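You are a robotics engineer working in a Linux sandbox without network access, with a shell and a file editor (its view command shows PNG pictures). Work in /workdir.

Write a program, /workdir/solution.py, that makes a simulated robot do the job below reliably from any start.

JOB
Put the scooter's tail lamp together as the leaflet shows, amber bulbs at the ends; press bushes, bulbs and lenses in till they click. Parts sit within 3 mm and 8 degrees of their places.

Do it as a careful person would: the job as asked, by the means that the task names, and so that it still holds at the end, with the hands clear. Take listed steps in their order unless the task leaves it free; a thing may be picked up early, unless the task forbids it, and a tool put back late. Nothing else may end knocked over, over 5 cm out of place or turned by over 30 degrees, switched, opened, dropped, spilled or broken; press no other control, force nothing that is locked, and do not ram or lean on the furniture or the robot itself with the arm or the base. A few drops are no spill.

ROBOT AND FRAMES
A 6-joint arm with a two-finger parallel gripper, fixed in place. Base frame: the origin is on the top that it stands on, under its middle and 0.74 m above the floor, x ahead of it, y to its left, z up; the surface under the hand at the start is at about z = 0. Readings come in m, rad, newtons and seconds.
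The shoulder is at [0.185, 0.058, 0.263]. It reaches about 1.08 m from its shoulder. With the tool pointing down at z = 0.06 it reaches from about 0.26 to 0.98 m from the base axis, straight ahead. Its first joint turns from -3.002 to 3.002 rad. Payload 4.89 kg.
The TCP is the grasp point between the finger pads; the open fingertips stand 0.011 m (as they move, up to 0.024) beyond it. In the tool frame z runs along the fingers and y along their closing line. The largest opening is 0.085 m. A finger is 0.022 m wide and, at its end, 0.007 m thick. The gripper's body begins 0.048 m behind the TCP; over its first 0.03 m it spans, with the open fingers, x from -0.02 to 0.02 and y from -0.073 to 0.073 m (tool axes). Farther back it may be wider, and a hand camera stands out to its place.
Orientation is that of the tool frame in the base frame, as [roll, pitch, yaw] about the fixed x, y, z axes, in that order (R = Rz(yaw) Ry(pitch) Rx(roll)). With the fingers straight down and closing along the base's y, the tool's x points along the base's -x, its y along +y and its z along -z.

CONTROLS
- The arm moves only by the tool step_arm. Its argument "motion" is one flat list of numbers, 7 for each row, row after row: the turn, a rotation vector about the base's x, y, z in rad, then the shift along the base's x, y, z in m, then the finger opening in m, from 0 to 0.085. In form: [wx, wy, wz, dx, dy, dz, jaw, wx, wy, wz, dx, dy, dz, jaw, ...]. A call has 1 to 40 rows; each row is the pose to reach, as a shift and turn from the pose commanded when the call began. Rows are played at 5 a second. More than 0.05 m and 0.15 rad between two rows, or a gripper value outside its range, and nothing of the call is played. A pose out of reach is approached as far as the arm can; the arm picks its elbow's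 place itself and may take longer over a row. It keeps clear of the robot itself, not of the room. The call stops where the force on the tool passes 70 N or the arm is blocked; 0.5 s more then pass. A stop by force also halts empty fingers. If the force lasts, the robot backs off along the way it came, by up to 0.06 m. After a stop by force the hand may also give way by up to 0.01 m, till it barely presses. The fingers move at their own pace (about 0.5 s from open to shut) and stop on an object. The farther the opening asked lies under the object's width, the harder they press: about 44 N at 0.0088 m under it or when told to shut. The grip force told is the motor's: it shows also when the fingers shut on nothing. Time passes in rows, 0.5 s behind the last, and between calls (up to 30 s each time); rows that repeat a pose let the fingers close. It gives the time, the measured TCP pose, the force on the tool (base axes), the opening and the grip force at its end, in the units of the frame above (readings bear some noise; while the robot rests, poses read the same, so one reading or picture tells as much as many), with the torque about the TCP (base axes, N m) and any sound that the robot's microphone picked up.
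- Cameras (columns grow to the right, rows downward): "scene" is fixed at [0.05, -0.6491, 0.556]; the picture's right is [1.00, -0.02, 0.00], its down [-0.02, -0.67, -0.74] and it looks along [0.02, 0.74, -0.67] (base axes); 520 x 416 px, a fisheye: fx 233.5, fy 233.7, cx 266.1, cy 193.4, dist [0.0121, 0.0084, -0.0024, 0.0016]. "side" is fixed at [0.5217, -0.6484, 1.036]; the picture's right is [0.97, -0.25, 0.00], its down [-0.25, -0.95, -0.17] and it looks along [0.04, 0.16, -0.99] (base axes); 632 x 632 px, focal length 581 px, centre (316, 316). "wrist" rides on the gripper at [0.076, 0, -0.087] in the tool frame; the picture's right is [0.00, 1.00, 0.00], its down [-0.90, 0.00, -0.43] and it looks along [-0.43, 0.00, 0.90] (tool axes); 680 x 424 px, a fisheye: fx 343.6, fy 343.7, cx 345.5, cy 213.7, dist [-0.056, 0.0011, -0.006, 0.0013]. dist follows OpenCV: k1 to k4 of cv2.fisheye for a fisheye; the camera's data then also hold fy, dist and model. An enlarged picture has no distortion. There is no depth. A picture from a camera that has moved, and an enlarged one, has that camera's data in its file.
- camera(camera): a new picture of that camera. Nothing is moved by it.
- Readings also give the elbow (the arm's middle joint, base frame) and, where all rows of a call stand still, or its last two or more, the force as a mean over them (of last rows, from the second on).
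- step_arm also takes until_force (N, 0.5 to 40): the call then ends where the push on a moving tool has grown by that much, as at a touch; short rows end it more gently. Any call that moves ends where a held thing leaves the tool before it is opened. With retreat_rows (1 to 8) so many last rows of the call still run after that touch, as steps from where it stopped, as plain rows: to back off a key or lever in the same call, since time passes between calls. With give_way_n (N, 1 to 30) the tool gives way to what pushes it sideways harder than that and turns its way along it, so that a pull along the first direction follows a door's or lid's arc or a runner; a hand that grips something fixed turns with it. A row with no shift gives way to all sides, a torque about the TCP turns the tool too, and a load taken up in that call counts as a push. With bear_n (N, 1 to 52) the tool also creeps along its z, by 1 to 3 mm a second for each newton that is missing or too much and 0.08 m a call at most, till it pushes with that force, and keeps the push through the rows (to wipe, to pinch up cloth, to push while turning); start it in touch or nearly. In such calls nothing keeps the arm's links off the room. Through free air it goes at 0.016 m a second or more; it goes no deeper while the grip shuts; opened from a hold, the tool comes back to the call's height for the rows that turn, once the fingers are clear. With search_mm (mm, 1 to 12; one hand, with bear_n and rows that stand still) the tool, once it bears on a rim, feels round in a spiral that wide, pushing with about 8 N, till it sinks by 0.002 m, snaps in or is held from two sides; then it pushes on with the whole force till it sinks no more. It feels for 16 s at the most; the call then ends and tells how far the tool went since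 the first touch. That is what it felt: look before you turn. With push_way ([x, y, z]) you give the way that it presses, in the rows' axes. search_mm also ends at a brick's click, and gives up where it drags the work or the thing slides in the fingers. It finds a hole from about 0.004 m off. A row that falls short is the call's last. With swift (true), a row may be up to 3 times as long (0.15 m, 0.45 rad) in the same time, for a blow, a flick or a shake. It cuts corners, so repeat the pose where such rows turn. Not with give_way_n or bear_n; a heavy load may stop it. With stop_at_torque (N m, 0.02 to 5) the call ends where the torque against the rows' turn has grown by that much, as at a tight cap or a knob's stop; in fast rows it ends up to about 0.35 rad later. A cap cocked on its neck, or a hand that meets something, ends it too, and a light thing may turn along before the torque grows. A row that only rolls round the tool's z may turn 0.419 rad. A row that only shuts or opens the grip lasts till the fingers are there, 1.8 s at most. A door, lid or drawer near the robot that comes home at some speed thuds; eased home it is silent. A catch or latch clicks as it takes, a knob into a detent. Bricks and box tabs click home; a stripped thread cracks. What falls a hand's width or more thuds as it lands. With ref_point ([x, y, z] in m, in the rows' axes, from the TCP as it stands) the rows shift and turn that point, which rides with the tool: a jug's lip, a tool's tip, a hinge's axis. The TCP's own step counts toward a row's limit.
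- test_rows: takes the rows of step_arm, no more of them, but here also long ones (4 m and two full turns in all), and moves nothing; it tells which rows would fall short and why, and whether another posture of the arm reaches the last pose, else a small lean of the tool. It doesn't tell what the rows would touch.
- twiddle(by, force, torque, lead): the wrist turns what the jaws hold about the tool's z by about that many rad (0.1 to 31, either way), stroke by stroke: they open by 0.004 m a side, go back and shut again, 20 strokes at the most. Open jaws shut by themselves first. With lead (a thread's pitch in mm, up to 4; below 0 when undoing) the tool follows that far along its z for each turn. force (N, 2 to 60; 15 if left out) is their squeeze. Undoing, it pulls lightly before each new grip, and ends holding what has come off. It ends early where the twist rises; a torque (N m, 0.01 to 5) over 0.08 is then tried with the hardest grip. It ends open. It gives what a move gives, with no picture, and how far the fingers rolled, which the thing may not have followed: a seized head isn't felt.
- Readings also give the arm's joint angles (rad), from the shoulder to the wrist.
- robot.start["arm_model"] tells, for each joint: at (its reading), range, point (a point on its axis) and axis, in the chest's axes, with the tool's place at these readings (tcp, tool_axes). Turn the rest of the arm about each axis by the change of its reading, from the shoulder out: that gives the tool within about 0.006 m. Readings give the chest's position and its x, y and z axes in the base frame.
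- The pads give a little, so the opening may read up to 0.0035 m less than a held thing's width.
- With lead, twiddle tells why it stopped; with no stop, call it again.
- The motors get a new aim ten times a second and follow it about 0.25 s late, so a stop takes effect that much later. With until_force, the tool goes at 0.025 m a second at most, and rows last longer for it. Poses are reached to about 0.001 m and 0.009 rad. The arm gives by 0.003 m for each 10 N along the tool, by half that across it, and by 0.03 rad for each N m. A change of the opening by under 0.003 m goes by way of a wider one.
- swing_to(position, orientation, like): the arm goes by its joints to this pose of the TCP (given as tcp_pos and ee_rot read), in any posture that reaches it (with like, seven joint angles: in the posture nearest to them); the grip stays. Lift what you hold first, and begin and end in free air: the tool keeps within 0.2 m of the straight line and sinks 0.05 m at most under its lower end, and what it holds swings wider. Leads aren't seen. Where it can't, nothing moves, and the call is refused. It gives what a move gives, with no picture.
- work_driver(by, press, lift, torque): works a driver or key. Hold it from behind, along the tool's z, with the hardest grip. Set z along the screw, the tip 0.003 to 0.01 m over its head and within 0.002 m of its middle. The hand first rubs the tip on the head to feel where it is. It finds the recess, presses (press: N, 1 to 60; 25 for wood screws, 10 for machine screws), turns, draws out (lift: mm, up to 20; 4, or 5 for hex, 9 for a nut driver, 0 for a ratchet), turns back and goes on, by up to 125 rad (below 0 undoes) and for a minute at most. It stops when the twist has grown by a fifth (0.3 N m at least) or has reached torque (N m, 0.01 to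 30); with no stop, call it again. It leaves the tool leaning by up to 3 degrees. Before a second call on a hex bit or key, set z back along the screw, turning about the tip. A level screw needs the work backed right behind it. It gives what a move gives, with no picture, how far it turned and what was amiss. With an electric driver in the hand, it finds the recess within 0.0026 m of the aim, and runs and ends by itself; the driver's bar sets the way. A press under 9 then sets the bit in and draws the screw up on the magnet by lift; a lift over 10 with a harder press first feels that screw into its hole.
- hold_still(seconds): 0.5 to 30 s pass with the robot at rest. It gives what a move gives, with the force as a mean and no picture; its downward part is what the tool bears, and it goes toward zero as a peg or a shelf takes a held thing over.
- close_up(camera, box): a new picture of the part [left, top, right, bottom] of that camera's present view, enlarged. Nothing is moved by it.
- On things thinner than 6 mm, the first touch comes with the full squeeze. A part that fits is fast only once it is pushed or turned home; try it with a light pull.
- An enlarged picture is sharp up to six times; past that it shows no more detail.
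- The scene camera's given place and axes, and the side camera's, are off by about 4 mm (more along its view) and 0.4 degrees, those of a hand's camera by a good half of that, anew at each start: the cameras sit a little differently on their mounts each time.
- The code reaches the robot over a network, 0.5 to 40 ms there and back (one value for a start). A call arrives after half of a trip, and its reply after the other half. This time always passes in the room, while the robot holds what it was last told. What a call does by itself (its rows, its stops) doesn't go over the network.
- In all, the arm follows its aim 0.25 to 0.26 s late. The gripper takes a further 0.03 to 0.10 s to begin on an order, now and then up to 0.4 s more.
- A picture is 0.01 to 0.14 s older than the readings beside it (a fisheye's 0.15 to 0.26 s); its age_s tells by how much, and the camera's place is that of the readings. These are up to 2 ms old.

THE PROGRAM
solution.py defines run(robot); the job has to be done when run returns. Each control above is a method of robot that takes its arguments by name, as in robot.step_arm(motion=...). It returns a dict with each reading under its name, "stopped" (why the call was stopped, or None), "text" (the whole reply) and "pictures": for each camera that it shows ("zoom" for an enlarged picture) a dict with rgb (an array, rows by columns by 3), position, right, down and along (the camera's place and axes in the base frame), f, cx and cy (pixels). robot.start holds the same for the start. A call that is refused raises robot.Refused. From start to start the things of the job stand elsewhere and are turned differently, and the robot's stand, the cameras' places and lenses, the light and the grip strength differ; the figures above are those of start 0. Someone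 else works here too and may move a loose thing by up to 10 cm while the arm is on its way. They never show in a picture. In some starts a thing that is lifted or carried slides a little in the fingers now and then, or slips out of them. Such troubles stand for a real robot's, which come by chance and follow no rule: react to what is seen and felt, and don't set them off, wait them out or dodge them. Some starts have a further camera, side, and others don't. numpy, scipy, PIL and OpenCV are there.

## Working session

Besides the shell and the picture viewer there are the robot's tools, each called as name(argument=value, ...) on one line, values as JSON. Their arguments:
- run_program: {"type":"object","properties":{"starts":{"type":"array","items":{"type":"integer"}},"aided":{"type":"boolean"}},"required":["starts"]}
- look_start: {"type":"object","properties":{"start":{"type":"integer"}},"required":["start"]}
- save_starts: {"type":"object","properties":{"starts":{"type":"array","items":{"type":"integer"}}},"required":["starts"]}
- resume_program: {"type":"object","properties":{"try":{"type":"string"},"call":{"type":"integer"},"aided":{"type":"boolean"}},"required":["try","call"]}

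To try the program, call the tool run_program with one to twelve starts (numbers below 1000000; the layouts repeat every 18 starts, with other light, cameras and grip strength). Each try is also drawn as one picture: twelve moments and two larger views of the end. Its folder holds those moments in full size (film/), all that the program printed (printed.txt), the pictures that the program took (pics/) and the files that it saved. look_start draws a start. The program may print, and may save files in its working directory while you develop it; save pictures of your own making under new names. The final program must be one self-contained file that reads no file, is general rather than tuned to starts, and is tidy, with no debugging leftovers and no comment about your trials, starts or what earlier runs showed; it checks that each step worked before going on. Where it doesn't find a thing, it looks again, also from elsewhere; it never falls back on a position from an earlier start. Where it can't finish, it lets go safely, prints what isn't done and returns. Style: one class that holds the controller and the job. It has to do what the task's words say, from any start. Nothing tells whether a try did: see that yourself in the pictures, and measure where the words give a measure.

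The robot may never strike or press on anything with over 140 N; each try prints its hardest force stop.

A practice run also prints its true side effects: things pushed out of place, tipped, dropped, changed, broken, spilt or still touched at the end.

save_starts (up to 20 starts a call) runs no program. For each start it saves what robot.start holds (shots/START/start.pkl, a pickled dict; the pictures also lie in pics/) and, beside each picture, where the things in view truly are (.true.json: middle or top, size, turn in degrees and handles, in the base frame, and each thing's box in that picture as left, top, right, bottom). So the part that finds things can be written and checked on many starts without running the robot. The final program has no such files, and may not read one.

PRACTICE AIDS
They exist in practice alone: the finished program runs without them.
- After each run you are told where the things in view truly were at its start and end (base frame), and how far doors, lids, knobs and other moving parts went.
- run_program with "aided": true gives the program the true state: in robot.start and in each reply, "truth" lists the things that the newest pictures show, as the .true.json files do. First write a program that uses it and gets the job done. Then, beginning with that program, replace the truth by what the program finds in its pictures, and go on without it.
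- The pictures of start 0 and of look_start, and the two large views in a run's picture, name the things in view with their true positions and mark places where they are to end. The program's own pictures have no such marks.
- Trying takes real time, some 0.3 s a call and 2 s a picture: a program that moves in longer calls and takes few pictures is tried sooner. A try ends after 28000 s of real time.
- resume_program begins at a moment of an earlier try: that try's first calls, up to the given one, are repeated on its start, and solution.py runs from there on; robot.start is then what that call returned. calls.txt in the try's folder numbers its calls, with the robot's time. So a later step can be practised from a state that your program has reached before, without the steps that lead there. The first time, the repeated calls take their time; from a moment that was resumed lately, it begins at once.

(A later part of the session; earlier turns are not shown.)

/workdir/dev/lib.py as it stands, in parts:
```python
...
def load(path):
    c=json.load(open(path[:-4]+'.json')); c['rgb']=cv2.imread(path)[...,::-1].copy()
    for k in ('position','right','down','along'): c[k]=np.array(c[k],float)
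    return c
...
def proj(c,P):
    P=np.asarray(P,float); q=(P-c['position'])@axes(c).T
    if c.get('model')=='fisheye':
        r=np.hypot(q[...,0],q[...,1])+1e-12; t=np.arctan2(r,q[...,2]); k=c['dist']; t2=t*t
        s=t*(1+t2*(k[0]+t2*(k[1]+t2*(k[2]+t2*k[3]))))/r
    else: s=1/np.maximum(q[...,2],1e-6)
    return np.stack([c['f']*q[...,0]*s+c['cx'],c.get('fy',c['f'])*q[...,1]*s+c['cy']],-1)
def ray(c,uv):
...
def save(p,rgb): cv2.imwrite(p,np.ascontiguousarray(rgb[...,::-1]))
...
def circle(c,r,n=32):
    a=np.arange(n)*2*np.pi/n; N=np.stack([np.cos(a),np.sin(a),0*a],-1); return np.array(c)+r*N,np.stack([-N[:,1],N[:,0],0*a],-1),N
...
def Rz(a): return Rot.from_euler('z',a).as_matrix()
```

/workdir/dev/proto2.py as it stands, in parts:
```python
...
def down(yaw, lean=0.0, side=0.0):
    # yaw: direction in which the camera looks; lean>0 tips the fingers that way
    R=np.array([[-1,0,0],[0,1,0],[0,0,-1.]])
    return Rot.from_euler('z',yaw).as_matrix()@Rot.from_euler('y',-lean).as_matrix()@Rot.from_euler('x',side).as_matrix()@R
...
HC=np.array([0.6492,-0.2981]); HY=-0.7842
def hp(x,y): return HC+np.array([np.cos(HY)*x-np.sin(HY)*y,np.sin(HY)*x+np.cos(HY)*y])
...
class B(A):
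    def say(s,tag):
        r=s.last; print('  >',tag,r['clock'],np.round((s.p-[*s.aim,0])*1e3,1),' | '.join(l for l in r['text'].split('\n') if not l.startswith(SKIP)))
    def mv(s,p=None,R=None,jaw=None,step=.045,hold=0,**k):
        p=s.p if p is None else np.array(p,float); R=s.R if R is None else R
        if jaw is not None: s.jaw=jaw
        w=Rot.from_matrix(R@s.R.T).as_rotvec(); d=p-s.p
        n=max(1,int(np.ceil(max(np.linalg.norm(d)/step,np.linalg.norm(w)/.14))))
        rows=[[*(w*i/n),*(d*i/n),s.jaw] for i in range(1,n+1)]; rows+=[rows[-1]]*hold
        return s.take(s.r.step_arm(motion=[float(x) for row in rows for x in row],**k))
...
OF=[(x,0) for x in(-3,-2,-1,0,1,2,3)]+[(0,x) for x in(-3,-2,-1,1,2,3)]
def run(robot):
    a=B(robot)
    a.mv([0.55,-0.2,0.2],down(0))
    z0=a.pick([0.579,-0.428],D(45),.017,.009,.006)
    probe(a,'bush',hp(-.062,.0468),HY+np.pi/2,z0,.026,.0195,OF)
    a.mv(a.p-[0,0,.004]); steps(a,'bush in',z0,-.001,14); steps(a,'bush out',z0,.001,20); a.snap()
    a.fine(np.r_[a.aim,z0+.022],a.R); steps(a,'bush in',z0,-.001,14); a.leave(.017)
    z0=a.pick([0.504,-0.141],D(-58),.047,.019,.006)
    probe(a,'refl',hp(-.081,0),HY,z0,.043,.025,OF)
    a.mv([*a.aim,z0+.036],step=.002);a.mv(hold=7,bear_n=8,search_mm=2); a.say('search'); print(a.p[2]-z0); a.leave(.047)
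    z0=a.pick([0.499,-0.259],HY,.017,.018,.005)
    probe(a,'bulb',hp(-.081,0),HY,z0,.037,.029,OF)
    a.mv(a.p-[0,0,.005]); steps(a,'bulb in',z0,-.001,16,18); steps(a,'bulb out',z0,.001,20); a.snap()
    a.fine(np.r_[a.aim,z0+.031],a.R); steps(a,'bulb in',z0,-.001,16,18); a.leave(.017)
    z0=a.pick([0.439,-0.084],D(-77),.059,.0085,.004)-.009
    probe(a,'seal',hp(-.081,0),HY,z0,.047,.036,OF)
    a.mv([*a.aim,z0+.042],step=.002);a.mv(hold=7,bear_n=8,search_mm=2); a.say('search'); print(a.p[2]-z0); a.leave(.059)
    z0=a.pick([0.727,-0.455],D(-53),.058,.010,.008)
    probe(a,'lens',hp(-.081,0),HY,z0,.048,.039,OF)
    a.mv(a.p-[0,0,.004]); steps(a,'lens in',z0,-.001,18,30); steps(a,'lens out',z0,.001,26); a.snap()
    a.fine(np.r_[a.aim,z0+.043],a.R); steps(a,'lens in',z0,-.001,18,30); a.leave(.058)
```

View /workdir/tmp/a.png

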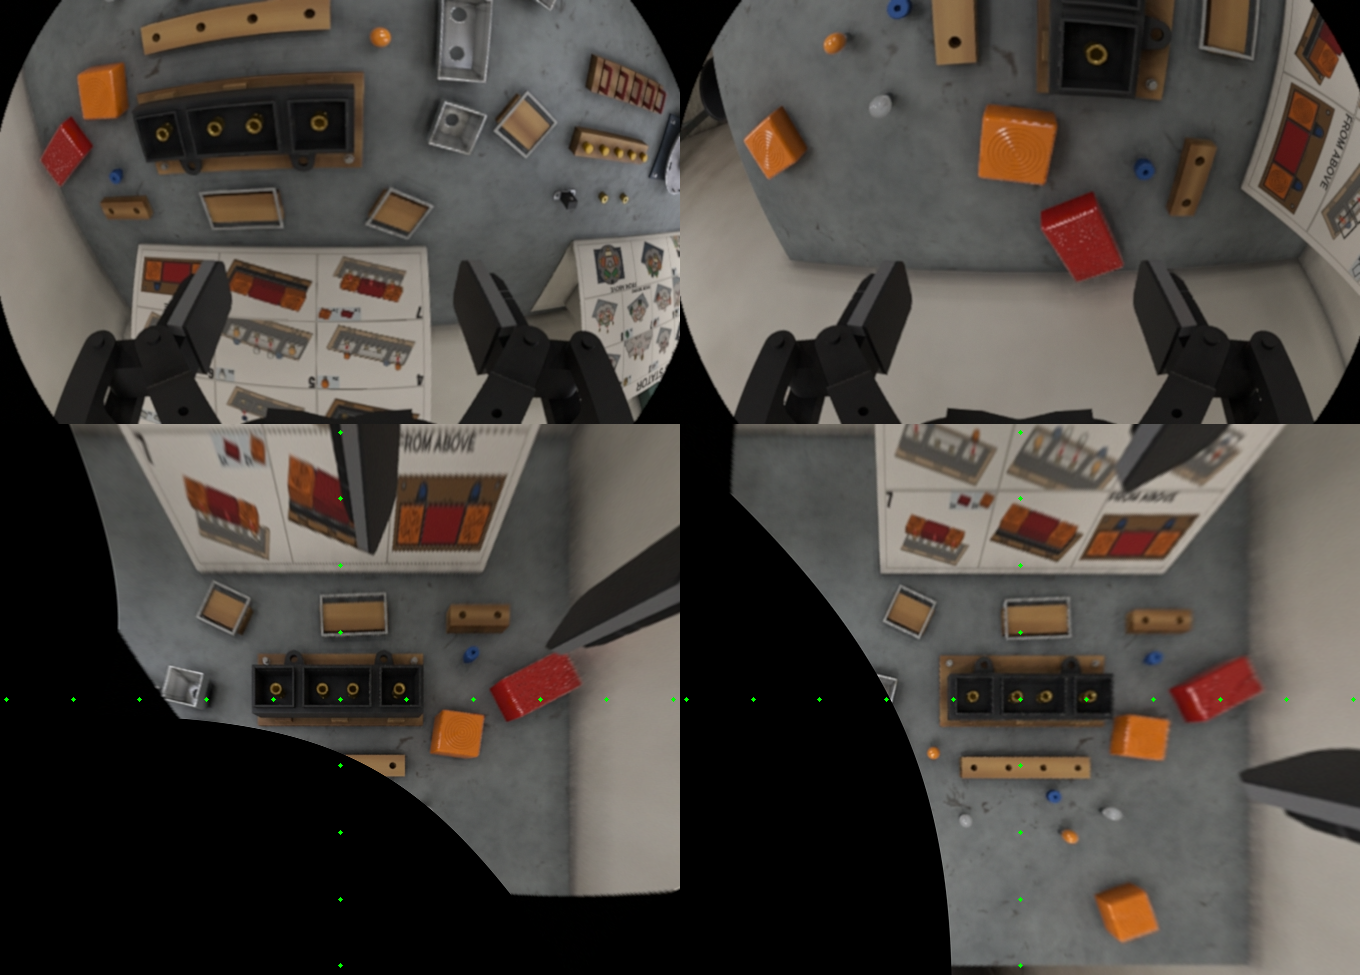

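```bash
cd /workdir; cat > dev/meas3.py <<'E'
import sys,glob; sys.path.insert(0,'dev')
from lib import *
def plane(c,p,R,a,b,res=.0005):
    s=np.arange(-.26,.04,res); t=np.arange(-.125,.125,res); S,T=np.meshgrid(s,t)
    P=p+S[...,None]*R[:,2]+T[...,None]*R[:,a]+b*R[:,1-a]
    uv=proj(c,P).astype(np.float32)-.5; im=cv2.remap(c['rgb'],uv[...,0],uv[...,1],cv2.INTER_CUBIC)
    im=np.clip(im.astype(float)**.7*5.3,0,255).astype(np.uint8)
    for z in np.arange(-.24,.03,.02):
        for x in np.arange(-.12,.125,.02): cv2.circle(im,(int(round((z+.26)/res)),int(round((x+.125)/res))),1+(abs(z)<1e-6 or abs(x)<1e-6),(0,255,0),-1)
    return im
P='runs/007_start3/pics/'
R1=Rot.from_euler('xyz',[-3.133,1.253,2.648]).as_matrix(); R2=Rot.from_euler('xyz',[1.89,-0.002,1.072]).as_matrix()
save('tmp/a.png',np.hstack([plane(load(P+'038_zoom.png'),np.array([0.6219,-0.3608,0.2492]),R1,1,0),plane(load(P+'043_zoom.png'),np.array([0.6205,-0.3612,0.2499]),R2,0,0)]))
c=load('shots/0/pics/000_side.png'); H=json.load(open('dev/hous0.json'))['0']; R=Rz(np.radians(-45))
o=(c['position']-[H[0],H[1],0])@R
for uv in((495,220),(594,76),(298,118)):
    d=ray(c,uv)@R
    print(uv,o+d*(-o[2]/d[2]),[np.round(o+d*((x-o[0])/d[0]),3) for x in(.215,.222)])
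E
python3 dev/meas3.py
python3 - <<'E'
s=open('dev/proto2.py').read()
s=s[:s.index('def run(robot)')]
s+='''
def run(robot):
    a=B(robot); e=np.array([np.cos(HY),np.sin(HY),0])
    a.aim=HC
    a.mv([0.6,-0.45,0.2],down(HY,0.3),jaw=0.003)
    R=down(HY,0.6)
    a.mv([*hp(.27,-.2),.12],R); a.mv([*hp(.28,-.2),.08],R); a.mv([*hp(.37,-.2),.08],R,step=.004,until_force=3); a.say('wall')
    print('tip x',(a.p+a.R[:,2]*.0244-[*HC,0])@e, a.last['joint angles'])
    a.mv(a.p-.06*e)
    for F in (4,):
        R=down(HY,0.5); P=np.r_[[0.855,-0.485],.027]
        a.mv(P-R[:,2]*.0244+[0,0,.05],R); a.mv(P-R[:,2]*.0244+[0,0,.012],R)
        a.mv(a.p-[0,0,.02],step=.002,until_force=3); a.say('touch')
        a.mv(a.p-.07*e,step=.004,bear_n=F,push_way=[0,0,-1]); a.say('drag')
        a.mv(a.p+[0,0,.06]); print([t for t in robot.camera(camera='wrist')['truth'] if 'red' in t['name']])
'''
open('dev/proto4.py','w').write(s); open('solution.py','w').write(s)
E
```

```text
(495, 220) [0.2681613  0.18198575 0.        ] [array([ 0.215, -0.053,  0.511]), array([ 0.222, -0.022,  0.444])]
(594, 76) [0.29987509 0.53870651 0.        ] [array([0.215, 0.032, 0.631]), array([0.222, 0.074, 0.579])]
(298, 118) [-0.15205234  0.17282012  0.        ] [array([ 0.215, -0.375,  1.217]), array([ 0.222, -0.385,  1.24 ])]
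```

View /workdir/tmp/a.png

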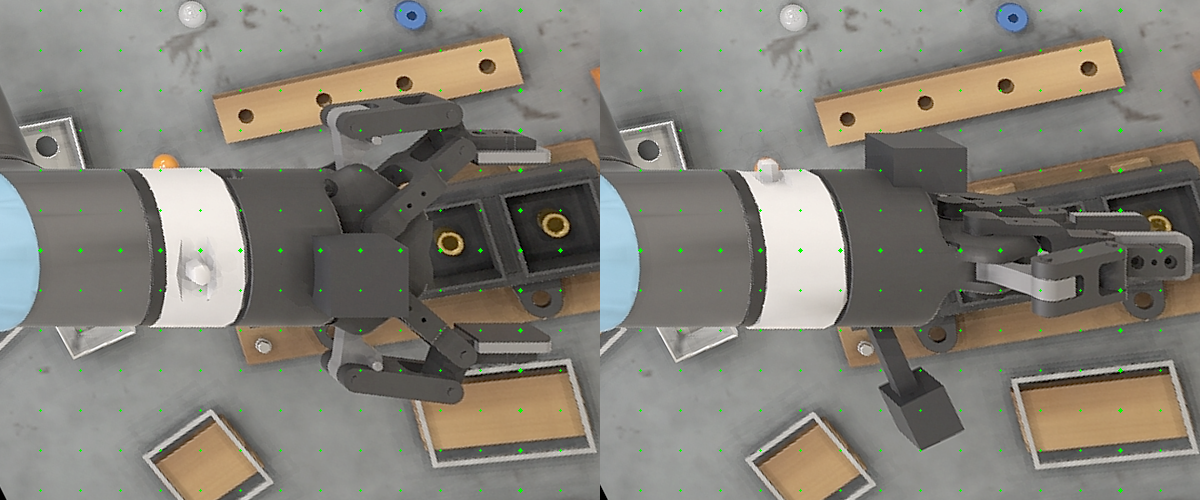

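run_program(starts=[3], aided=true)

```text
start 3: the program ran to its end; ended at 22 s after 11 calls; force stops 0; side effects: none; picture: runs/012_start3/film.png
truly, at the start (base frame, m): square reflector middle [0.504, -0.141, 0.012], turned -148.0 degrees; square grey seal middle [0.439, -0.084, 0.011], turned -77.0 degrees; long reflector middle [0.441, -0.209, 0.012], turned 46.0 degrees; long grey seal middle [0.747, -0.229, 0.011], turned -43.0 degrees; square reflector middle [0.336, -0.212, 0.012], turned 25.0 degrees; square grey seal middle [0.621, -0.09, 0.011], turned -70.0 degrees; amber lens middle [0.727, -0.455, 0.014], turned -53.0 degrees; amber flasher bulb middle [0.499, -0.259, 0.017], turned 166.0 degrees; red lens middle [0.855, -0.485, 0.014], turned 162.0 degrees; clear stop bulb middle [0.618, -0.5, 0.017], turned -16.0 degrees; clear stop bulb middle [0.463, -0.359, 0.017], turned 38.0 degrees; amber lens middle [0.534, -0.621, 0.014], turned 154.0 degrees; amber flasher bulb middle [0.552, -0.479, 0.017], turned -92.0 degrees; blue mounting bush middle [0.579, -0.428, 0.009], turned -67.0 degrees; blue mounting bush middle [0.824, -0.389, 0.009], turned 32.0 degrees; black pickup middle [0.437, 0.055, 0.014], turned -37.0 degrees
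truly, at the end (base frame, m): square reflector middle [0.504, -0.141, 0.012], turned -148.0 degrees; square grey seal middle [0.439, -0.084, 0.011], turned -77.0 degrees; long reflector middle [0.441, -0.209, 0.012], turned 46.0 degrees; long grey seal middle [0.747, -0.229, 0.011], turned -43.0 degrees; square reflector middle [0.336, -0.212, 0.012], turned 25.0 degrees; square grey seal middle [0.621, -0.09, 0.011], turned -70.0 degrees; amber lens middle [0.723, -0.454, 0.014], turned -52.0 degrees; amber flasher bulb middle [0.499, -0.259, 0.017], turned 166.0 degrees; red lens middle [0.817, -0.444, 0.014], turned 164.0 degrees; clear stop bulb middle [0.618, -0.5, 0.017], turned -16.0 degrees; clear stop bulb middle [0.463, -0.359, 0.017], turned 38.0 degrees; amber lens middle [0.534, -0.621, 0.014], turned 154.0 degrees; amber flasher bulb middle [0.552, -0.479, 0.017], turned -92.0 degrees; blue mounting bush middle [0.579, -0.428, 0.009], turned -67.0 degrees; blue mounting bush middle [0.824, -0.389, 0.009], turned 32.0 degrees; bush holder middle [0.872, -0.358, 0.007], turned -45.0 degrees
  > wall 10.0 [  90.3 -372.6   80.4] wrist_force: [-0.4, 0.2, 0.1] | wrist_torque: [-0.01, -0.01, -0.01] | opening: 0.004 | grip_force: 0.0 | stopped in row 12: the force on the tool changed by as much as was asked; the commanded pose now lies on the row's line, as far along as the tool got
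tip x 0.340857558813083 [-0.944, 1.166, 0.0, 0.958, 2.719, 1.477, -0.131]
  > touch 16.4 [ 197.1 -179.7   53.5] wrist_force: [0.2, 0.2, 0.3] | wrist_torque: [-0.03, -0.01, 0.01] | opening: 0.0017 | grip_force: 0.0 | stopped in row 6: the force on the tool changed by as much as was asked; the commanded pose now lies on the row's line, as far along as the tool got
  > drag 21.0 [ 147.2 -130.    53.1] wrist_force: [-0.5, 0.7, 4.3] | wrist_torque: [0.02, 0.04, 0.01] | opening: 0.0 | grip_force: 28.4
[{'name': 'red lens', 'centre': [0.817, -0.444, 0.014], 'size': [0.094, 0.058, 0.027], 'yaw': 164.0, 'tilt': 0, 'foot_top_z': [0.0, 0.027]}]
```

```bash
cd /workdir; mkdir -p src; cat > src/10_geometry.py <<'E'
# ---------------------------------------------------------------- geometry

UP = np.array([0.0, 0.0, 1.0])


def wrap(angle, period=2 * np.pi):
    return (angle + period / 2) % period - period / 2


def unit(vector):
    return vector / (np.linalg.norm(vector, axis=-1, keepdims=True) + 1e-12)


def about_z(angle):
    c, s = np.cos(angle), np.sin(angle)
    return np.array([[c, -s, 0.0], [s, c, 0.0], [0.0, 0.0, 1.0]])


def about_y(angle):
    c, s = np.cos(angle), np.sin(angle)
    return np.array([[c, 0.0, s], [0.0, 1.0, 0.0], [-s, 0.0, c]])


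def turn(rotvec):
    return Rotation.from_rotvec(rotvec).as_matrix()


def turn_between(first, second):
    return Rotation.from_matrix(second @ first.T).as_rotvec()


def tool_axes(heading, lean=0.0):
    """The camera faces `heading`; a positive lean tips the fingers that way too."""
    return about_z(heading) @ about_y(-lean) @ np.diag([-1.0, 1.0, -1.0])


def heading_and_lean(axes):
    heading = np.arctan2(-axes[0, 1], axes[1, 1])
    fingers = axes[:, 2] @ about_z(heading)
    return heading, np.arctan2(fingers[0], -fingers[2])


def ring(radius, z, count=32):
    angles = np.arange(count) * 2 * np.pi / count
    return np.stack([radius * np.cos(angles), radius * np.sin(angles), np.full(count, z)], -1)


def corners(length, width, z):
    return np.array([[x * length / 2, y * width / 2, z] for x, y in ((1, 1), (-1, 1), (-1, -1), (1, -1))])


def fingertip(opening):
    """How far the fingertips stand beyond the TCP; they swing on parallel links."""
    return np.sqrt(0.0575 ** 2 - (opening / 2 - 0.0057) ** 2) - 0.033


def finger_points(opening):
    """Points on the outside of the finger at +y, in the tool frame."""
    sections = ((0.0, 0.011, 0.0075), (0.008, 0.011, 0.0075), (0.016, 0.011, 0.009), (0.026, 0.011, 0.012),
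                (0.036, 0.0135, 0.016), (0.045, 0.0195, 0.031), (0.057, 0.0195, 0.033))
    return np.array([[x * half, opening / 2 + y * thick, fingertip(opening) - back]
                     for back, half, thick in sections for x in (-1, -0.33, 0.33, 1) for y in (0, 1)])


def hand_balls():
    """The rest of the hand as balls (x, y, z, radius) in the tool frame."""
    balls = [(0, 0, z, 0.042) for z in np.arange(-0.095, -0.25, -0.025)]
    balls += [(x, y, z, 0.01) for x in (-0.008, 0.008) for y in (-0.064, 0.064) for z in (-0.055, -0.072, -0.088)]
    balls += [(-0.054, y, z, 0.005) for y in (-0.017, 0, 0.017) for z in (-0.082, -0.1, -0.12)]
    balls += [(x, y, z, 0.005) for y in (-0.011, 0.011) for x, z in ((0.075, -0.084), (0.095, -0.094), (0.086, -0.115))]
    return np.array(balls)


E
cat > src/20_camera.py <<'E'
# ---------------------------------------------------------------- pictures
# A view is a picture with its camera: position, axes (rows right, down, along), f and centre.

def project(view, points):
    local = (points - view.position) @ view.axes.T
    if view.dist is None:
        scale = 1 / np.maximum(local[..., 2], 1e-3)
    else:
        radius = np.hypot(local[..., 0], local[..., 1]) + 1e-12
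        angle = np.arctan2(radius, local[..., 2])
        bent = np.minimum(angle, 1.3) ** 2
        scale = angle * np.polyval([*view.dist[::-1], 1.0], bent) / radius
    return local[..., :2] * scale[..., None] * view.f + view.centre


def remounted(view, error):
    """The view with its camera shifted and turned, both along the camera's own axes."""
    return Record(**{**vars(view), "position": view.position + error[:3] @ view.axes,
                     "axes": turn(error[3:6]).T @ view.axes})


def sample(image, pixels, outside=None):
    """Bilinear values of an image at an array of pixel positions."""
    grid = (pixels - 0.5).astype(np.float32).reshape(-1, pixels.shape[-2], 2)
    border = cv2.BORDER_REPLICATE if outside is None else cv2.BORDER_CONSTANT
    values = cv2.remap(image, grid, None, cv2.INTER_LINEAR, borderMode=border, borderValue=outside or 0)
    return values.reshape(*pixels.shape[:-1], *image.shape[2:])


def plane(low, high, cell, z):
    """Middles of the cells of a level grid, as rows (y) by columns (x) by 3."""
    x, y = np.meshgrid(*(np.arange(a + cell / 2, b, cell) for a, b in zip(low, high)))
    return np.stack([x, y, np.full_like(x, z)], -1)


def blur(image, sigma):
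    return cv2.GaussianBlur(image, (0, 0), sigma)


def disc(radius):
    return cv2.getStructuringElement(cv2.MORPH_ELLIPSE, (2 * int(radius) + 1,) * 2)


def peaks(score, spacing, least):
    """Rows and columns of the local maxima above `least`, best first."""
    rows, columns = np.nonzero((score >= cv2.dilate(score, np.ones((spacing, spacing), np.uint8))) & (score > least))
    order = np.argsort(-score[rows, columns])
    return rows[order], columns[order]


def find_edges(image, pixels, normals, reach, ridge=None):
    """Near each pixel, the spot along its normal where the image falls most steeply (or, given a
    ridge's half width in pixels, where a bright line lies). Gives the spots and their contrasts."""
    offsets = np.arange(-reach, reach + 0.01, 0.25)

    def profile(shift):
        return sample(image, pixels[:, None] + (offsets + np.reshape(shift, (-1, 1)))[..., None] * normals[:, None])

    if ridge is None:
        contrast = profile(-1.25) - profile(1.25)
    else:
        middle = (profile(-0.4 * ridge) + profile(0.0) + profile(0.4 * ridge)) / 3
        contrast = middle - (profile(-ridge - 1.5) + profile(ridge + 1.5)) / 2
    inner = contrast[:, 1:-1]
    is_peak = (inner >= contrast[:, :-2]) & (inner >= contrast[:, 2:])
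    rated = np.where(is_peak, inner * np.exp(-0.5 * (offsets[1:-1] / reach) ** 2), 0)
    best, rows = rated.argmax(1), np.arange(len(pixels))
    strength = np.where(rated[rows, best] > 0, inner[rows, best], 0)
    return pixels + offsets[1:-1][best, None] * normals, strength


E
cat > src/30_lamp.py <<'E'
# ---------------------------------------------------------------- finding the lamp

def brassiness(view):
    return (view.rgb[..., 0] + view.rgb[..., 1]) / 2 - view.rgb[..., 2]


def socket_rings(view, low, high, cell):
    """Places in the plane of the sockets' rims where a brass ring stands out from black, with their scores."""
    grid = plane(low, high, cell, SOCKET_TOP)
    pixels = project(view, grid)
    brass = sample(brassiness(view) / (view.rgb.mean(-1) + 60), pixels, outside=0.0)
    size = int(0.014 / cell)
    radius = np.hypot(*np.mgrid[-size:size + 1, -size:size + 1]) * cell
    rim = (abs(radius - 0.006) < 0.0013).astype(np.float32)
    around = (abs(radius - 0.0115) < 0.002).astype(np.float32)
    bore = (radius < 0.003).astype(np.float32)
    score = cv2.filter2D(brass, -1, rim / rim.sum() - 0.75 * around / around.sum() - 0.25 * bore / bore.sum())
    rows, columns = peaks(score, int(0.02 / cell) | 1, 0.04)
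    return grid[rows, columns][:80], score[rows, columns][:80]


def lamp_candidates(view, low, high, cell):
    """Rows of four rings spaced like the sockets in a black housing, as (score, middle, yaw), best first."""
    rings, scores = socket_rings(view, low, high, cell)
    light = view.rgb.mean(-1)
    floor = np.array([[x, y, SOCKET_TOP] for x in (-0.097, -0.065, -0.035, 0, 0.035, 0.065, 0.097) for y in (-0.016, 0.016)])
    found = []
    for i, j in itertools.combinations(range(len(rings)), 2):
        span = rings[j] - rings[i]
        if abs(np.linalg.norm(span) - 2 * SOCKETS[-1]) > 0.008:
            continue
        middle, yaw = (rings[i] + rings[j]) / 2, np.arctan2(span[1], span[0])
        misses = np.array([np.linalg.norm(rings - middle - x * unit(span), axis=1) for x in SOCKETS])
        darkness = np.median(sample(light, project(view, floor @ about_z(yaw).T + middle * [1, 1, 0])))
        if misses.min(1).max() < 0.005 and darkness < 0.75 * np.median(light[light > 15]):
            found.append((scores[misses.argmin(1)].min(), middle * [1, 1, 0], yaw))
    return sorted(found, key=lambda candidate: -candidate[0])


def facing_lugs(view, middle, yaw):
    """Of the two ways along the lamp, the one that has the black lugs on its left."""
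    spots = np.concatenate([ring(0.008, LUG_TOP, 12) + [x, LUG_Y, 0] for x in LUGS])

    def brightness(angle):
        return sample(view.rgb[..., 0].copy(), project(view, spots @ about_z(angle).T + middle)).mean()

    return min((yaw, wrap(yaw + np.pi)), key=brightness)


def calibrate(views, middle, yaw):
    """Fits the lamp's place and the camera's mounting error to the sockets' rims in several views.
    Gives the middle, the yaw, the error and the remaining misfit in pixels."""
    centres = np.array([[x, 0, SOCKET_TOP] for x in SOCKETS])
    spread = np.array([0.003] * 3 + [0.005] * 3 + [1, 1, 0.002, 1])
    state = np.r_[np.zeros(6), middle, yaw]
    prior = state.copy()

    def pixels(view, x, points):
        return project(remounted(view, x), points @ about_z(x[9]).T + x[6:9])

    def solve(misfits):
        return least_squares(lambda x: np.r_[misfits(x), 0.3 * (x - prior) / spread], state,
                             x_scale=0.001, loss="soft_l1", f_scale=0.5).x

    seen = []
    for view in views:
        rings, _ = socket_rings(view, middle[:2] - 0.11, middle[:2] + 0.11, 0.0005)
        for centre in centres:
            misses = np.linalg.norm(rings - about_z(yaw) @ centre - middle, axis=1)
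            if len(rings) and misses.min() < 0.012:
                seen.append((view, centre, project(view, rings[misses.argmin()])))
    if len(seen) < 10:
        return middle, yaw, np.zeros(6), np.inf
    state = solve(lambda x: np.concatenate([pixels(view, x, centre) - pixel for view, centre, pixel in seen]))

    rims = [(centre + ring(radius, 0), way * ring(1, 0)) for centre in centres
            for radius, way in ((SOCKET_BORE / 2, -1), (SOCKET_WIDTH / 2, 1))]
    points, outward = (np.concatenate(column) for column in zip(*rims))
    images = [np.log(blur(view.rgb[..., :2].mean(-1), 0.7) + 30) for view in views]
    for reach in (3.0, 2.0, 2.0):
        edges = []
        for view, image in zip(views, images):
            at = pixels(view, state, points)
            along = unit(pixels(view, state, points + 1e-4 * np.cross(outward, UP)) - at)
            normals = along[:, ::-1] * [1, -1]
            normals *= np.sign(((pixels(view, state, points + 1e-4 * outward) - at) * normals).sum(1))[:, None]
            spots, contrast = find_edges(image, at, normals, reach)
            edges.append((view, spots, normals * np.clip(contrast / 0.25, 0, 1)[:, None]))

        def misfits(x):
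            return np.concatenate([((pixels(view, x, points) - spots) * normals).sum(1) for view, spots, normals in edges])

        state = solve(misfits)
    return state[6:9], state[9], state[:6], np.median(abs(misfits(state)))


E
cat > src/00_head.py <<'E'
"""Puts a scooter's tail lamp together: bushes, reflectors, bulbs, seals and lenses, in the leaflet's order.

All looking is done with the wrist camera. Once the lamp is found, everything is reckoned in the lamp's
frame: the origin is on the bench under its middle, x runs along it and y points to its lugs.
Lengths are in metres, angles in radians, forces in newtons.
"""
import itertools
from types import SimpleNamespace as Record

import cv2
import numpy as np
from scipy.optimize import least_squares
from scipy.spatial.transform import Rotation

# The housing, in the lamp's frame.
SOCKETS, SOCKET_TOP, SOCKET_BORE, SOCKET_WIDTH = (-0.081, -0.02, 0.02, 0.081), 0.034, 0.0092, 0.0147
LUGS, LUG_Y, LUG_TOP = (-0.062, 0.062), 0.047, 0.023
WIDEST = 0.085


E
cat > dev/collect_run.py <<'E'
class Job:
    def __init__(self, robot):
        self.robot = robot
        self.origin, self.frame = np.zeros(3), np.eye(3)
        self.mount_error = np.zeros(6)
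        self.jaw = WIDEST
        self.read(robot.start)
        model = robot.start["arm_model"]
        points, axes = np.array(model["point"]), np.array(model["axis"])
        def gap(i, j):
            return np.linalg.norm(np.cross(points[j] - points[i], axes[i]))
        self.arm = Record(foot=np.array(robot.start["chest position"]) + points[0], stretch=gap(1, 3) + gap(3, 4),
                          offset=(points[6] - points[0]) @ axes[1], wrist=gap(4, 6), hand=np.linalg.norm(model["tcp"] - points[6]))
        print(self.arm)
        wrist = robot.start["pictures"]["wrist"]
        v = self.view_of(wrist)
        self.camera = Record(position=(v.position - self.tcp) @ self.axes, axes=v.axes @ self.axes, f=v.f, centre=v.centre, dist=v.dist, size=wrist["rgb"].shape[1::-1])
        self.log=[]

    def read(self, reply):
        self.reply = reply
        self.tcp = (np.array(reply["tcp_pos"]) - self.origin) @ self.frame
        self.axes = self.frame.T @ Rotation.from_euler("xyz", reply["ee_rot"]).as_matrix()

    def view_of(self, picture):
        u, _, vt = np.linalg.svd(np.array([picture["right"], picture["down"], picture["along"]]))
        view = Record(rgb=picture["rgb"].astype(np.float32), position=(picture["position"] - self.origin) @ self.frame,
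                      axes=u @ vt @ self.frame, f=np.array([picture["f"], picture.get("fy", picture["f"])]),
                      centre=np.array([picture["cx"], picture["cy"]]), dist=picture.get("dist"))
        return remounted(view, self.mount_error)

    def joints(self, p, R):
        p, R = self.frame @ p + self.origin, self.frame @ R
        w = p - self.arm.hand * R[:, 2] - self.arm.foot
        r = np.hypot(*w[:2])
        if r < 0.24: return None
        q1 = np.arctan2(w[1], w[0]) - np.arcsin(self.arm.offset / r)
        m = np.array([-np.sin(q1), np.cos(q1), 0]); a6 = unit(np.cross(R[:, 2], m))
        reach = np.linalg.norm(w - self.arm.wrist * a6 - self.arm.offset * m)
        q7 = np.arctan2(np.cross(-a6, R[:, 0]) @ R[:, 2], -a6 @ R[:, 0])
        if reach > self.arm.stretch - 0.008 or abs(q7) > 2.92: return None
        return q1, q7

    def line(self, p, heading, lean, hold=2):
        h0, l0 = heading_and_lean(self.axes); p0 = self.tcp
        q0 = self.reply["joint angles"]; q = self.joints(p, tool_axes(heading, lean))
        guess = (q[0] - q[1]) - (q0[0] - q0[-1]); dh = guess + wrap(heading - h0 - guess)
        n = int(np.ceil(max(np.linalg.norm(p - p0) / .045, np.hypot(dh, lean - l0) / .135, 1)))
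        poses = [(p0 + (p - p0) * t, tool_axes(h0 + dh * t, l0 + (lean - l0) * t)) for t in np.arange(1, n + 1) / n]
        poses += poses[-1:] * hold
        for i in range(0, len(poses), 18):
            rows = [[*(self.frame @ turn_between(self.axes, R)), *(self.frame @ (P - self.tcp)), self.jaw] for P, R in poses[i:i + 18]]
            self.read(self.robot.step_arm(motion=[float(x) for r in rows for x in r]))
        if self.reply["stopped"] or np.linalg.norm(self.tcp - p) > .005: print('SHORT', self.reply["stopped"], self.tcp - p)

    def pose_for(self, target, heading, pitch, distance):
        lean = pitch - np.arctan2(-self.camera.axes[2, 0], self.camera.axes[2, 2])
        R = tool_axes(heading, lean)
        return target - R @ (self.camera.axes[2] * distance + self.camera.position), heading, lean

    def zoom(self, target, half, tag):
        c = self.camera
        uv = project(c, (target - self.tcp) @ self.axes)
        half = min(half, min(c.size) / 2); uv = np.clip(uv, half, np.array(c.size) - half)
        r = self.robot.close_up(camera="wrist", box=[float(x) for x in (*(uv - half), *(uv + half))])
        self.keep(r, "zoom", tag)
        return self.view_of(r["pictures"]["zoom"])

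    def keep(self, r, name, tag):
        self.log.append(dict(tag=tag, picture={k: v for k, v in r["pictures"][name].items() if k != "rgb"}, truth=r.get("truth"), tcp=self.reply["tcp_pos"], rot=self.reply["ee_rot"], jaw=self.reply["opening"]))

    def safe(self, p, heading, lean):
        R = tool_axes(heading, lean); B = hand_balls(); P = np.vstack([B[:, :3], [0, .05, .02], [0, -.05, .02]]) @ R.T + p
        rad = np.r_[B[:, 3], .01, .01]
        return self.joints(p, R) is not None and (P[:, 0] + rad).max() < .33 and ((P[:, 2] - rad) - np.clip((P[:, 1] + rad - .165) * 1.45, 0.05, .27)).min() > 0

    def travel(self, p, heading, lean):
        h0, l0 = heading_and_lean(self.axes)
        z = max(self.tcp[2], p[2], .14)
        a, b = (np.r_[np.minimum(x[:2], [.17, .05]), z] for x in (self.tcp, p))
        if np.linalg.norm(a - self.tcp) > .01 and self.joints(a, tool_axes(h0, l0)): self.line(a, h0, l0, 0)
        if np.linalg.norm(b - p) > .01 and self.joints(b, tool_axes(heading, lean)): self.line(b, heading, lean, 0)
        self.line(p, heading, lean)

    def look(self, target, distance, half, tag, pitches=(0, .2, .44, .7, 1.0)):
        h0, _ = heading_and_lean(self.axes); q0 = self.reply["joint angles"][-1]; options = []
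        for pitch in pitches:
            for heading in np.arange(-np.pi, np.pi, np.pi / 12):
                pose = self.pose_for(target, heading, pitch, distance)
                if self.safe(*pose):
                    options.append((pitch + .08 * abs(self.joints(pose[0], tool_axes(*pose[1:]))[1] - q0), pose))
        if not options: print('no look', target); return
        self.travel(*min(options, key=lambda o: o[0])[1])
        return self.zoom(target, half, tag)

    def find_lamp(self):
        foot = self.arm.foot * [1, 1, 0]
        h0, l0 = heading_and_lean(self.axes)
        self.line(np.r_[self.tcp[:2], .36], h0, l0, 0)
        az = np.arctan2(*(self.tcp - foot)[1::-1])
        self.line(foot + about_z(az) @ [.42, 0, .36], h0, l0, 0)
        earlier = []
        for az in sorted(np.arange(-1.2, 1.3, .4), key=lambda a: abs(a - az * .5)):
            self.line(foot + about_z(az) @ [.42, 0, .36], az, -.05)
            r = self.robot.camera(camera="wrist"); self.keep(r, "wrist", "scan"); view = self.view_of(r["pictures"]["wrist"])
            c = foot + about_z(az) @ [.65, 0, 0]
            found = lamp_candidates(view, c[:2] - .5, c[:2] + .5, .0015)
            print(az, found)
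            for _, middle, yaw in found:
                if any(np.linalg.norm(middle - m) < .015 for _, m, _ in earlier): return middle, yaw
            earlier += found

    def work(self):
        middle, yaw = self.find_lamp()
        az = np.arctan2(*(middle - self.arm.foot)[1::-1])
        top = middle + [0, 0, SOCKET_TOP]
        self.line(*self.pose_for(top, az, .3, .34))
        views = [self.zoom(top, 140, "cal")]
        _, middle, yaw = lamp_candidates(views[0], middle[:2] - .15, middle[:2] + .15, .0005)[0]
        yaw = facing_lugs(views[0], middle, yaw); top = middle + [0, 0, SOCKET_TOP]
        for heading, pitch, distance in ((1.57, .44, .19), (.8, .8, .24), (0, .44, .22), (-1.57, .44, .19), (-2.3, .3, .22)):
            pose = self.pose_for(top, yaw + heading, pitch, distance)
            if self.joints(pose[0], tool_axes(*pose[1:])):
                self.line(*pose); views.append(self.zoom(top, 32 / distance, "cal"))
        middle, yaw, self.mount_error, misfit = calibrate(views, middle, yaw)
        print('LAMP', middle.round(4), round(np.degrees(yaw), 2), (self.mount_error * 1e3).round(2), misfit, len(views))
        self.origin, self.frame = middle, about_z(yaw); self.read(self.reply)
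        for x, y in ((.2, -.24), (-.05, -.24), (-.29, -.22), (-.29, -.02), (-.05, -.04), (.22, -.04), (.22, .14), (-.03, .12), (-.29, .19)):
            self.look(np.array([x, y, 0.]), .31, 212, "survey")
        T = {}
        for t in sum((e["truth"] or [] for e in self.log), []) + self.robot.start["truth"]: T[t["name"], tuple(t["centre"])] = t
        P = [((np.array(t["centre"]) - middle) @ self.frame, t["name"]) for t in T.values() if not any(w in t["name"] for w in ("holder", "rest", "washer", "pickup")) and any(w in t["name"] for w in ("bush", "reflector", "bulb", "seal", "lens"))]
        P = [p for p in P if p[0][0] > -.4]
        while P:
            p = min(P, key=lambda p: np.linalg.norm(p[0] - self.tcp)); P = [q for q in P if q is not p]
            self.look(p[0], .19, 150, "near " + p[1], pitches=(.44, .7, 1.0) if len(P) % 2 else (0, .2, .44, .7, 1.0))
        import pickle
        pickle.dump(dict(log=self.log, middle=middle, yaw=yaw, error=self.mount_error), open("log.pkl", "wb"))

def run(robot):
    Job(robot).work()
E
cat src/00_head.py src/10_geometry.py src/20_camera.py src/30_lamp.py dev/collect_run.py > solution.py; python3 -c "import solution"
```

```text
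(no output)
```

run_program(starts=[23,45], aided=true)

```text
start 23: the program ran to its end; ended at 104 s after 103 calls; force stops 0; side effects: none; picture: runs/013_start23/film.png
truly, at the start (base frame, m): square reflector middle [0.509, -0.384, 0.012], turned 32.0 degrees; square grey seal middle [0.623, -0.105, 0.011], turned -28.0 degrees; long reflector middle [0.576, -0.256, 0.012], turned 35.0 degrees; long grey seal middle [0.825, -0.246, 0.011], turned -45.0 degrees; square reflector middle [0.418, -0.421, 0.012], turned -112.0 degrees; square grey seal middle [0.697, -0.15, 0.011], turned -47.0 degrees; amber lens middle [0.59, -0.485, 0.014], turned -131.0 degrees; amber flasher bulb middle [0.67, -0.383, 0.023], turned -59.0 degrees; red lens middle [0.878, -0.478, 0.014], turned -129.0 degrees; clear stop bulb middle [0.654, -0.536, 0.017], turned -71.0 degrees; clear stop bulb middle [0.596, -0.321, 0.017], turned -11.0 degrees; amber lens middle [0.846, -0.667, 0.014], turned 109.0 degrees; amber flasher bulb middle [0.696, -0.426, 0.023], turned -59.0 degrees; blue mounting bush middle [0.855, -0.426, 0.009], turned 44.0 degrees; blue mounting bush middle [0.93, -0.331, 0.009], turned 18.0 degrees; red pole washer middle [0.426, -0.11, 0.019], turned -45.0 degrees
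truly, at the end (base frame, m): square reflector middle [0.509, -0.384, 0.012], turned 32.0 degrees; square grey seal middle [0.623, -0.105, 0.011], turned -28.0 degrees; long reflector middle [0.576, -0.256, 0.012], turned 35.0 degrees; long grey seal middle [0.825, -0.246, 0.011], turned -45.0 degrees; square reflector middle [0.418, -0.421, 0.012], turned -112.0 degrees; square grey seal middle [0.697, -0.15, 0.011], turned -47.0 degrees; amber lens middle [0.59, -0.485, 0.014], turned -131.0 degrees; amber flasher bulb middle [0.67, -0.383, 0.023], turned -59.0 degrees; red lens middle [0.878, -0.478, 0.014], turned -129.0 degrees; clear stop bulb middle [0.654, -0.536, 0.017], turned -71.0 degrees; clear stop bulb middle [0.596, -0.321, 0.017], turned -11.0 degrees; amber lens middle [0.846, -0.667, 0.014], turned 109.0 degrees; amber flasher bulb middle [0.696, -0.426, 0.023], turned -59.0 degrees; blue mounting bush middle [0.855, -0.426, 0.009], turned 44.0 degrees; blue mounting bush middle [0.93, -0.331, 0.009], turned 18.0 degrees; bulb holder block middle [0.683, -0.405, 0.009], turned -59.0 degrees
namespace(foot=array([6.00e-02, 1.00e-04, 2.63e-01]), stretch=np.float64(0.8170947945855072), offset=np.float64(0.13402648), wrist=np.float64(0.14144621883274539), hand=np.float64(0.14200000000000002))
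-0.3999999999999999 [(np.float32(0.12298993), array([ 0.74818965, -0.32702192,  0.        ]), np.float64(-0.7853981633974295))]
2.220446049250313e-16 [(np.float32(0.12180458), array([ 0.74775, -0.32365,  0.     ]), np.float64(-0.7853981633974483))]
LAMP [ 0.7556 -0.3333 -0.0011] -44.71 [-1.64 -1.49 -3.39 -3.75 -0.02 -3.8 ] 0.48322892280705576 6
SHORT None [-0.00173803 -0.02600543  0.01554178]
SHORT None [-0.02600108 -0.00021251  0.03774178]

start 45: the program ran to its end; ended at 98 s after 102 calls; force stops 0; side effects: none; picture: runs/013_start45/film.png
truly, at the start (base frame, m): square reflector middle [0.511, 0.08, 0.012], turned 42.0 degrees; square grey seal middle [0.57, 0.35, 0.011], turned -23.0 degrees; long reflector middle [0.616, 0.13, 0.012], turned -168.0 degrees; long grey seal middle [0.804, 0.361, 0.011], turned 0.0 degrees; square reflector middle [0.588, 0.25, 0.012], turned 102.0 degrees; square grey seal middle [0.705, 0.376, 0.011], turned -8.0 degrees; amber lens middle [0.942, 0.061, 0.014], turned 17.0 degrees; amber flasher bulb middle [0.769, 0.058, 0.017], turned -22.0 degrees; red lens middle [1.065, 0.248, 0.014], turned 163.0 degrees; clear stop bulb middle [0.949, 0.146, 0.017], turned 65.0 degrees; clear stop bulb middle [0.727, 0.035, 0.017], turned 46.0 degrees; amber lens middle [1.07, 0.132, 0.014], turned 87.0 degrees; amber flasher bulb middle [0.816, 0.06, 0.017], turned 99.0 degrees; blue mounting bush middle [1.002, 0.161, 0.009], turned -160.0 degrees; blue mounting bush middle [1.058, 0.028, 0.009], turned -175.0 degrees; red pole washer middle [0.429, 0.173, 0.019], turned 0.0 degrees
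truly, at the end (base frame, m): square reflector middle [0.511, 0.08, 0.012], turned 42.0 degrees; square grey seal middle [0.57, 0.35, 0.011], turned -23.0 degrees; long reflector middle [0.616, 0.13, 0.012], turned -168.0 degrees; long grey seal middle [0.804, 0.361, 0.011], turned 0.0 degrees; square reflector middle [0.588, 0.25, 0.012], turned 102.0 degrees; square grey seal middle [0.705, 0.376, 0.011], turned -8.0 degrees; amber lens middle [0.942, 0.061, 0.014], turned 17.0 degrees; amber flasher bulb middle [0.769, 0.058, 0.017], turned -22.0 degrees; red lens middle [1.065, 0.248, 0.014], turned 163.0 degrees; clear stop bulb middle [0.949, 0.146, 0.017], turned 65.0 degrees; clear stop bulb middle [0.727, 0.035, 0.017], turned 46.0 degrees; amber lens middle [1.07, 0.132, 0.014], turned 87.0 degrees; amber flasher bulb middle [0.816, 0.06, 0.017], turned 99.0 degrees; blue mounting bush middle [1.002, 0.161, 0.009], turned -160.0 degrees; blue mounting bush middle [1.058, 0.028, 0.009], turned -175.0 degrees; seal rest middle [0.705, 0.376, 0.005], turned -8.0 degrees
namespace(foot=array([0.06 , 0.   , 0.263]), stretch=np.float64(0.8170063587287442), offset=np.float64(0.13391875), wrist=np.float64(0.1414856589654054), hand=np.float64(0.142))
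2.220446049250313e-16 []
-0.3999999999999999 [(np.float32(0.13493726), array([0.81568965, 0.24662808, 0.        ]), np.float64(0.0))]
0.40000000000000013 [(np.float32(0.16364887), array([0.81868965, 0.24662192, 0.        ]), np.float64(-0.00917405454511))]
SHORT None [-0.00616509  0.00210386 -0.00054034]
LAMP [ 8.200e-01  2.482e-01 -4.000e-04] -0.14 [-0.68 -0.97  6.36 -3.27  1.91  1.77] 0.5014059407843036 6
SHORT None [ 0.00270625 -0.00518123 -0.00110179]
SHORT None [ 0.0426332  -0.09841737  0.0005    ]
SHORT None [ 0.03972543 -0.21260468  0.02597469]
SHORT None [-0.00517487  0.00268887  0.00079821]
SHORT None [ 0.00112666  0.00110727 -0.00530179]
SHORT None [ 0.00177582  0.00447566 -0.00332544]
SHORT None [ 0.00029791 -0.00432808  0.00397456]
SHORT None [-0.02227522 -0.02527893 -0.00142544]
SHORT None [-0.03172551 -0.02367592  0.04232079]
SHORT None [-0.00223749  0.0447029   0.00247456]
SHORT None [-0.04734004  0.0445029   0.05168073]
SHORT None [-3.84425910e-03 -1.71880833e-01 -1.00000000e-04]
SHORT None [-0.03216122 -0.16978335  0.05740984]
```

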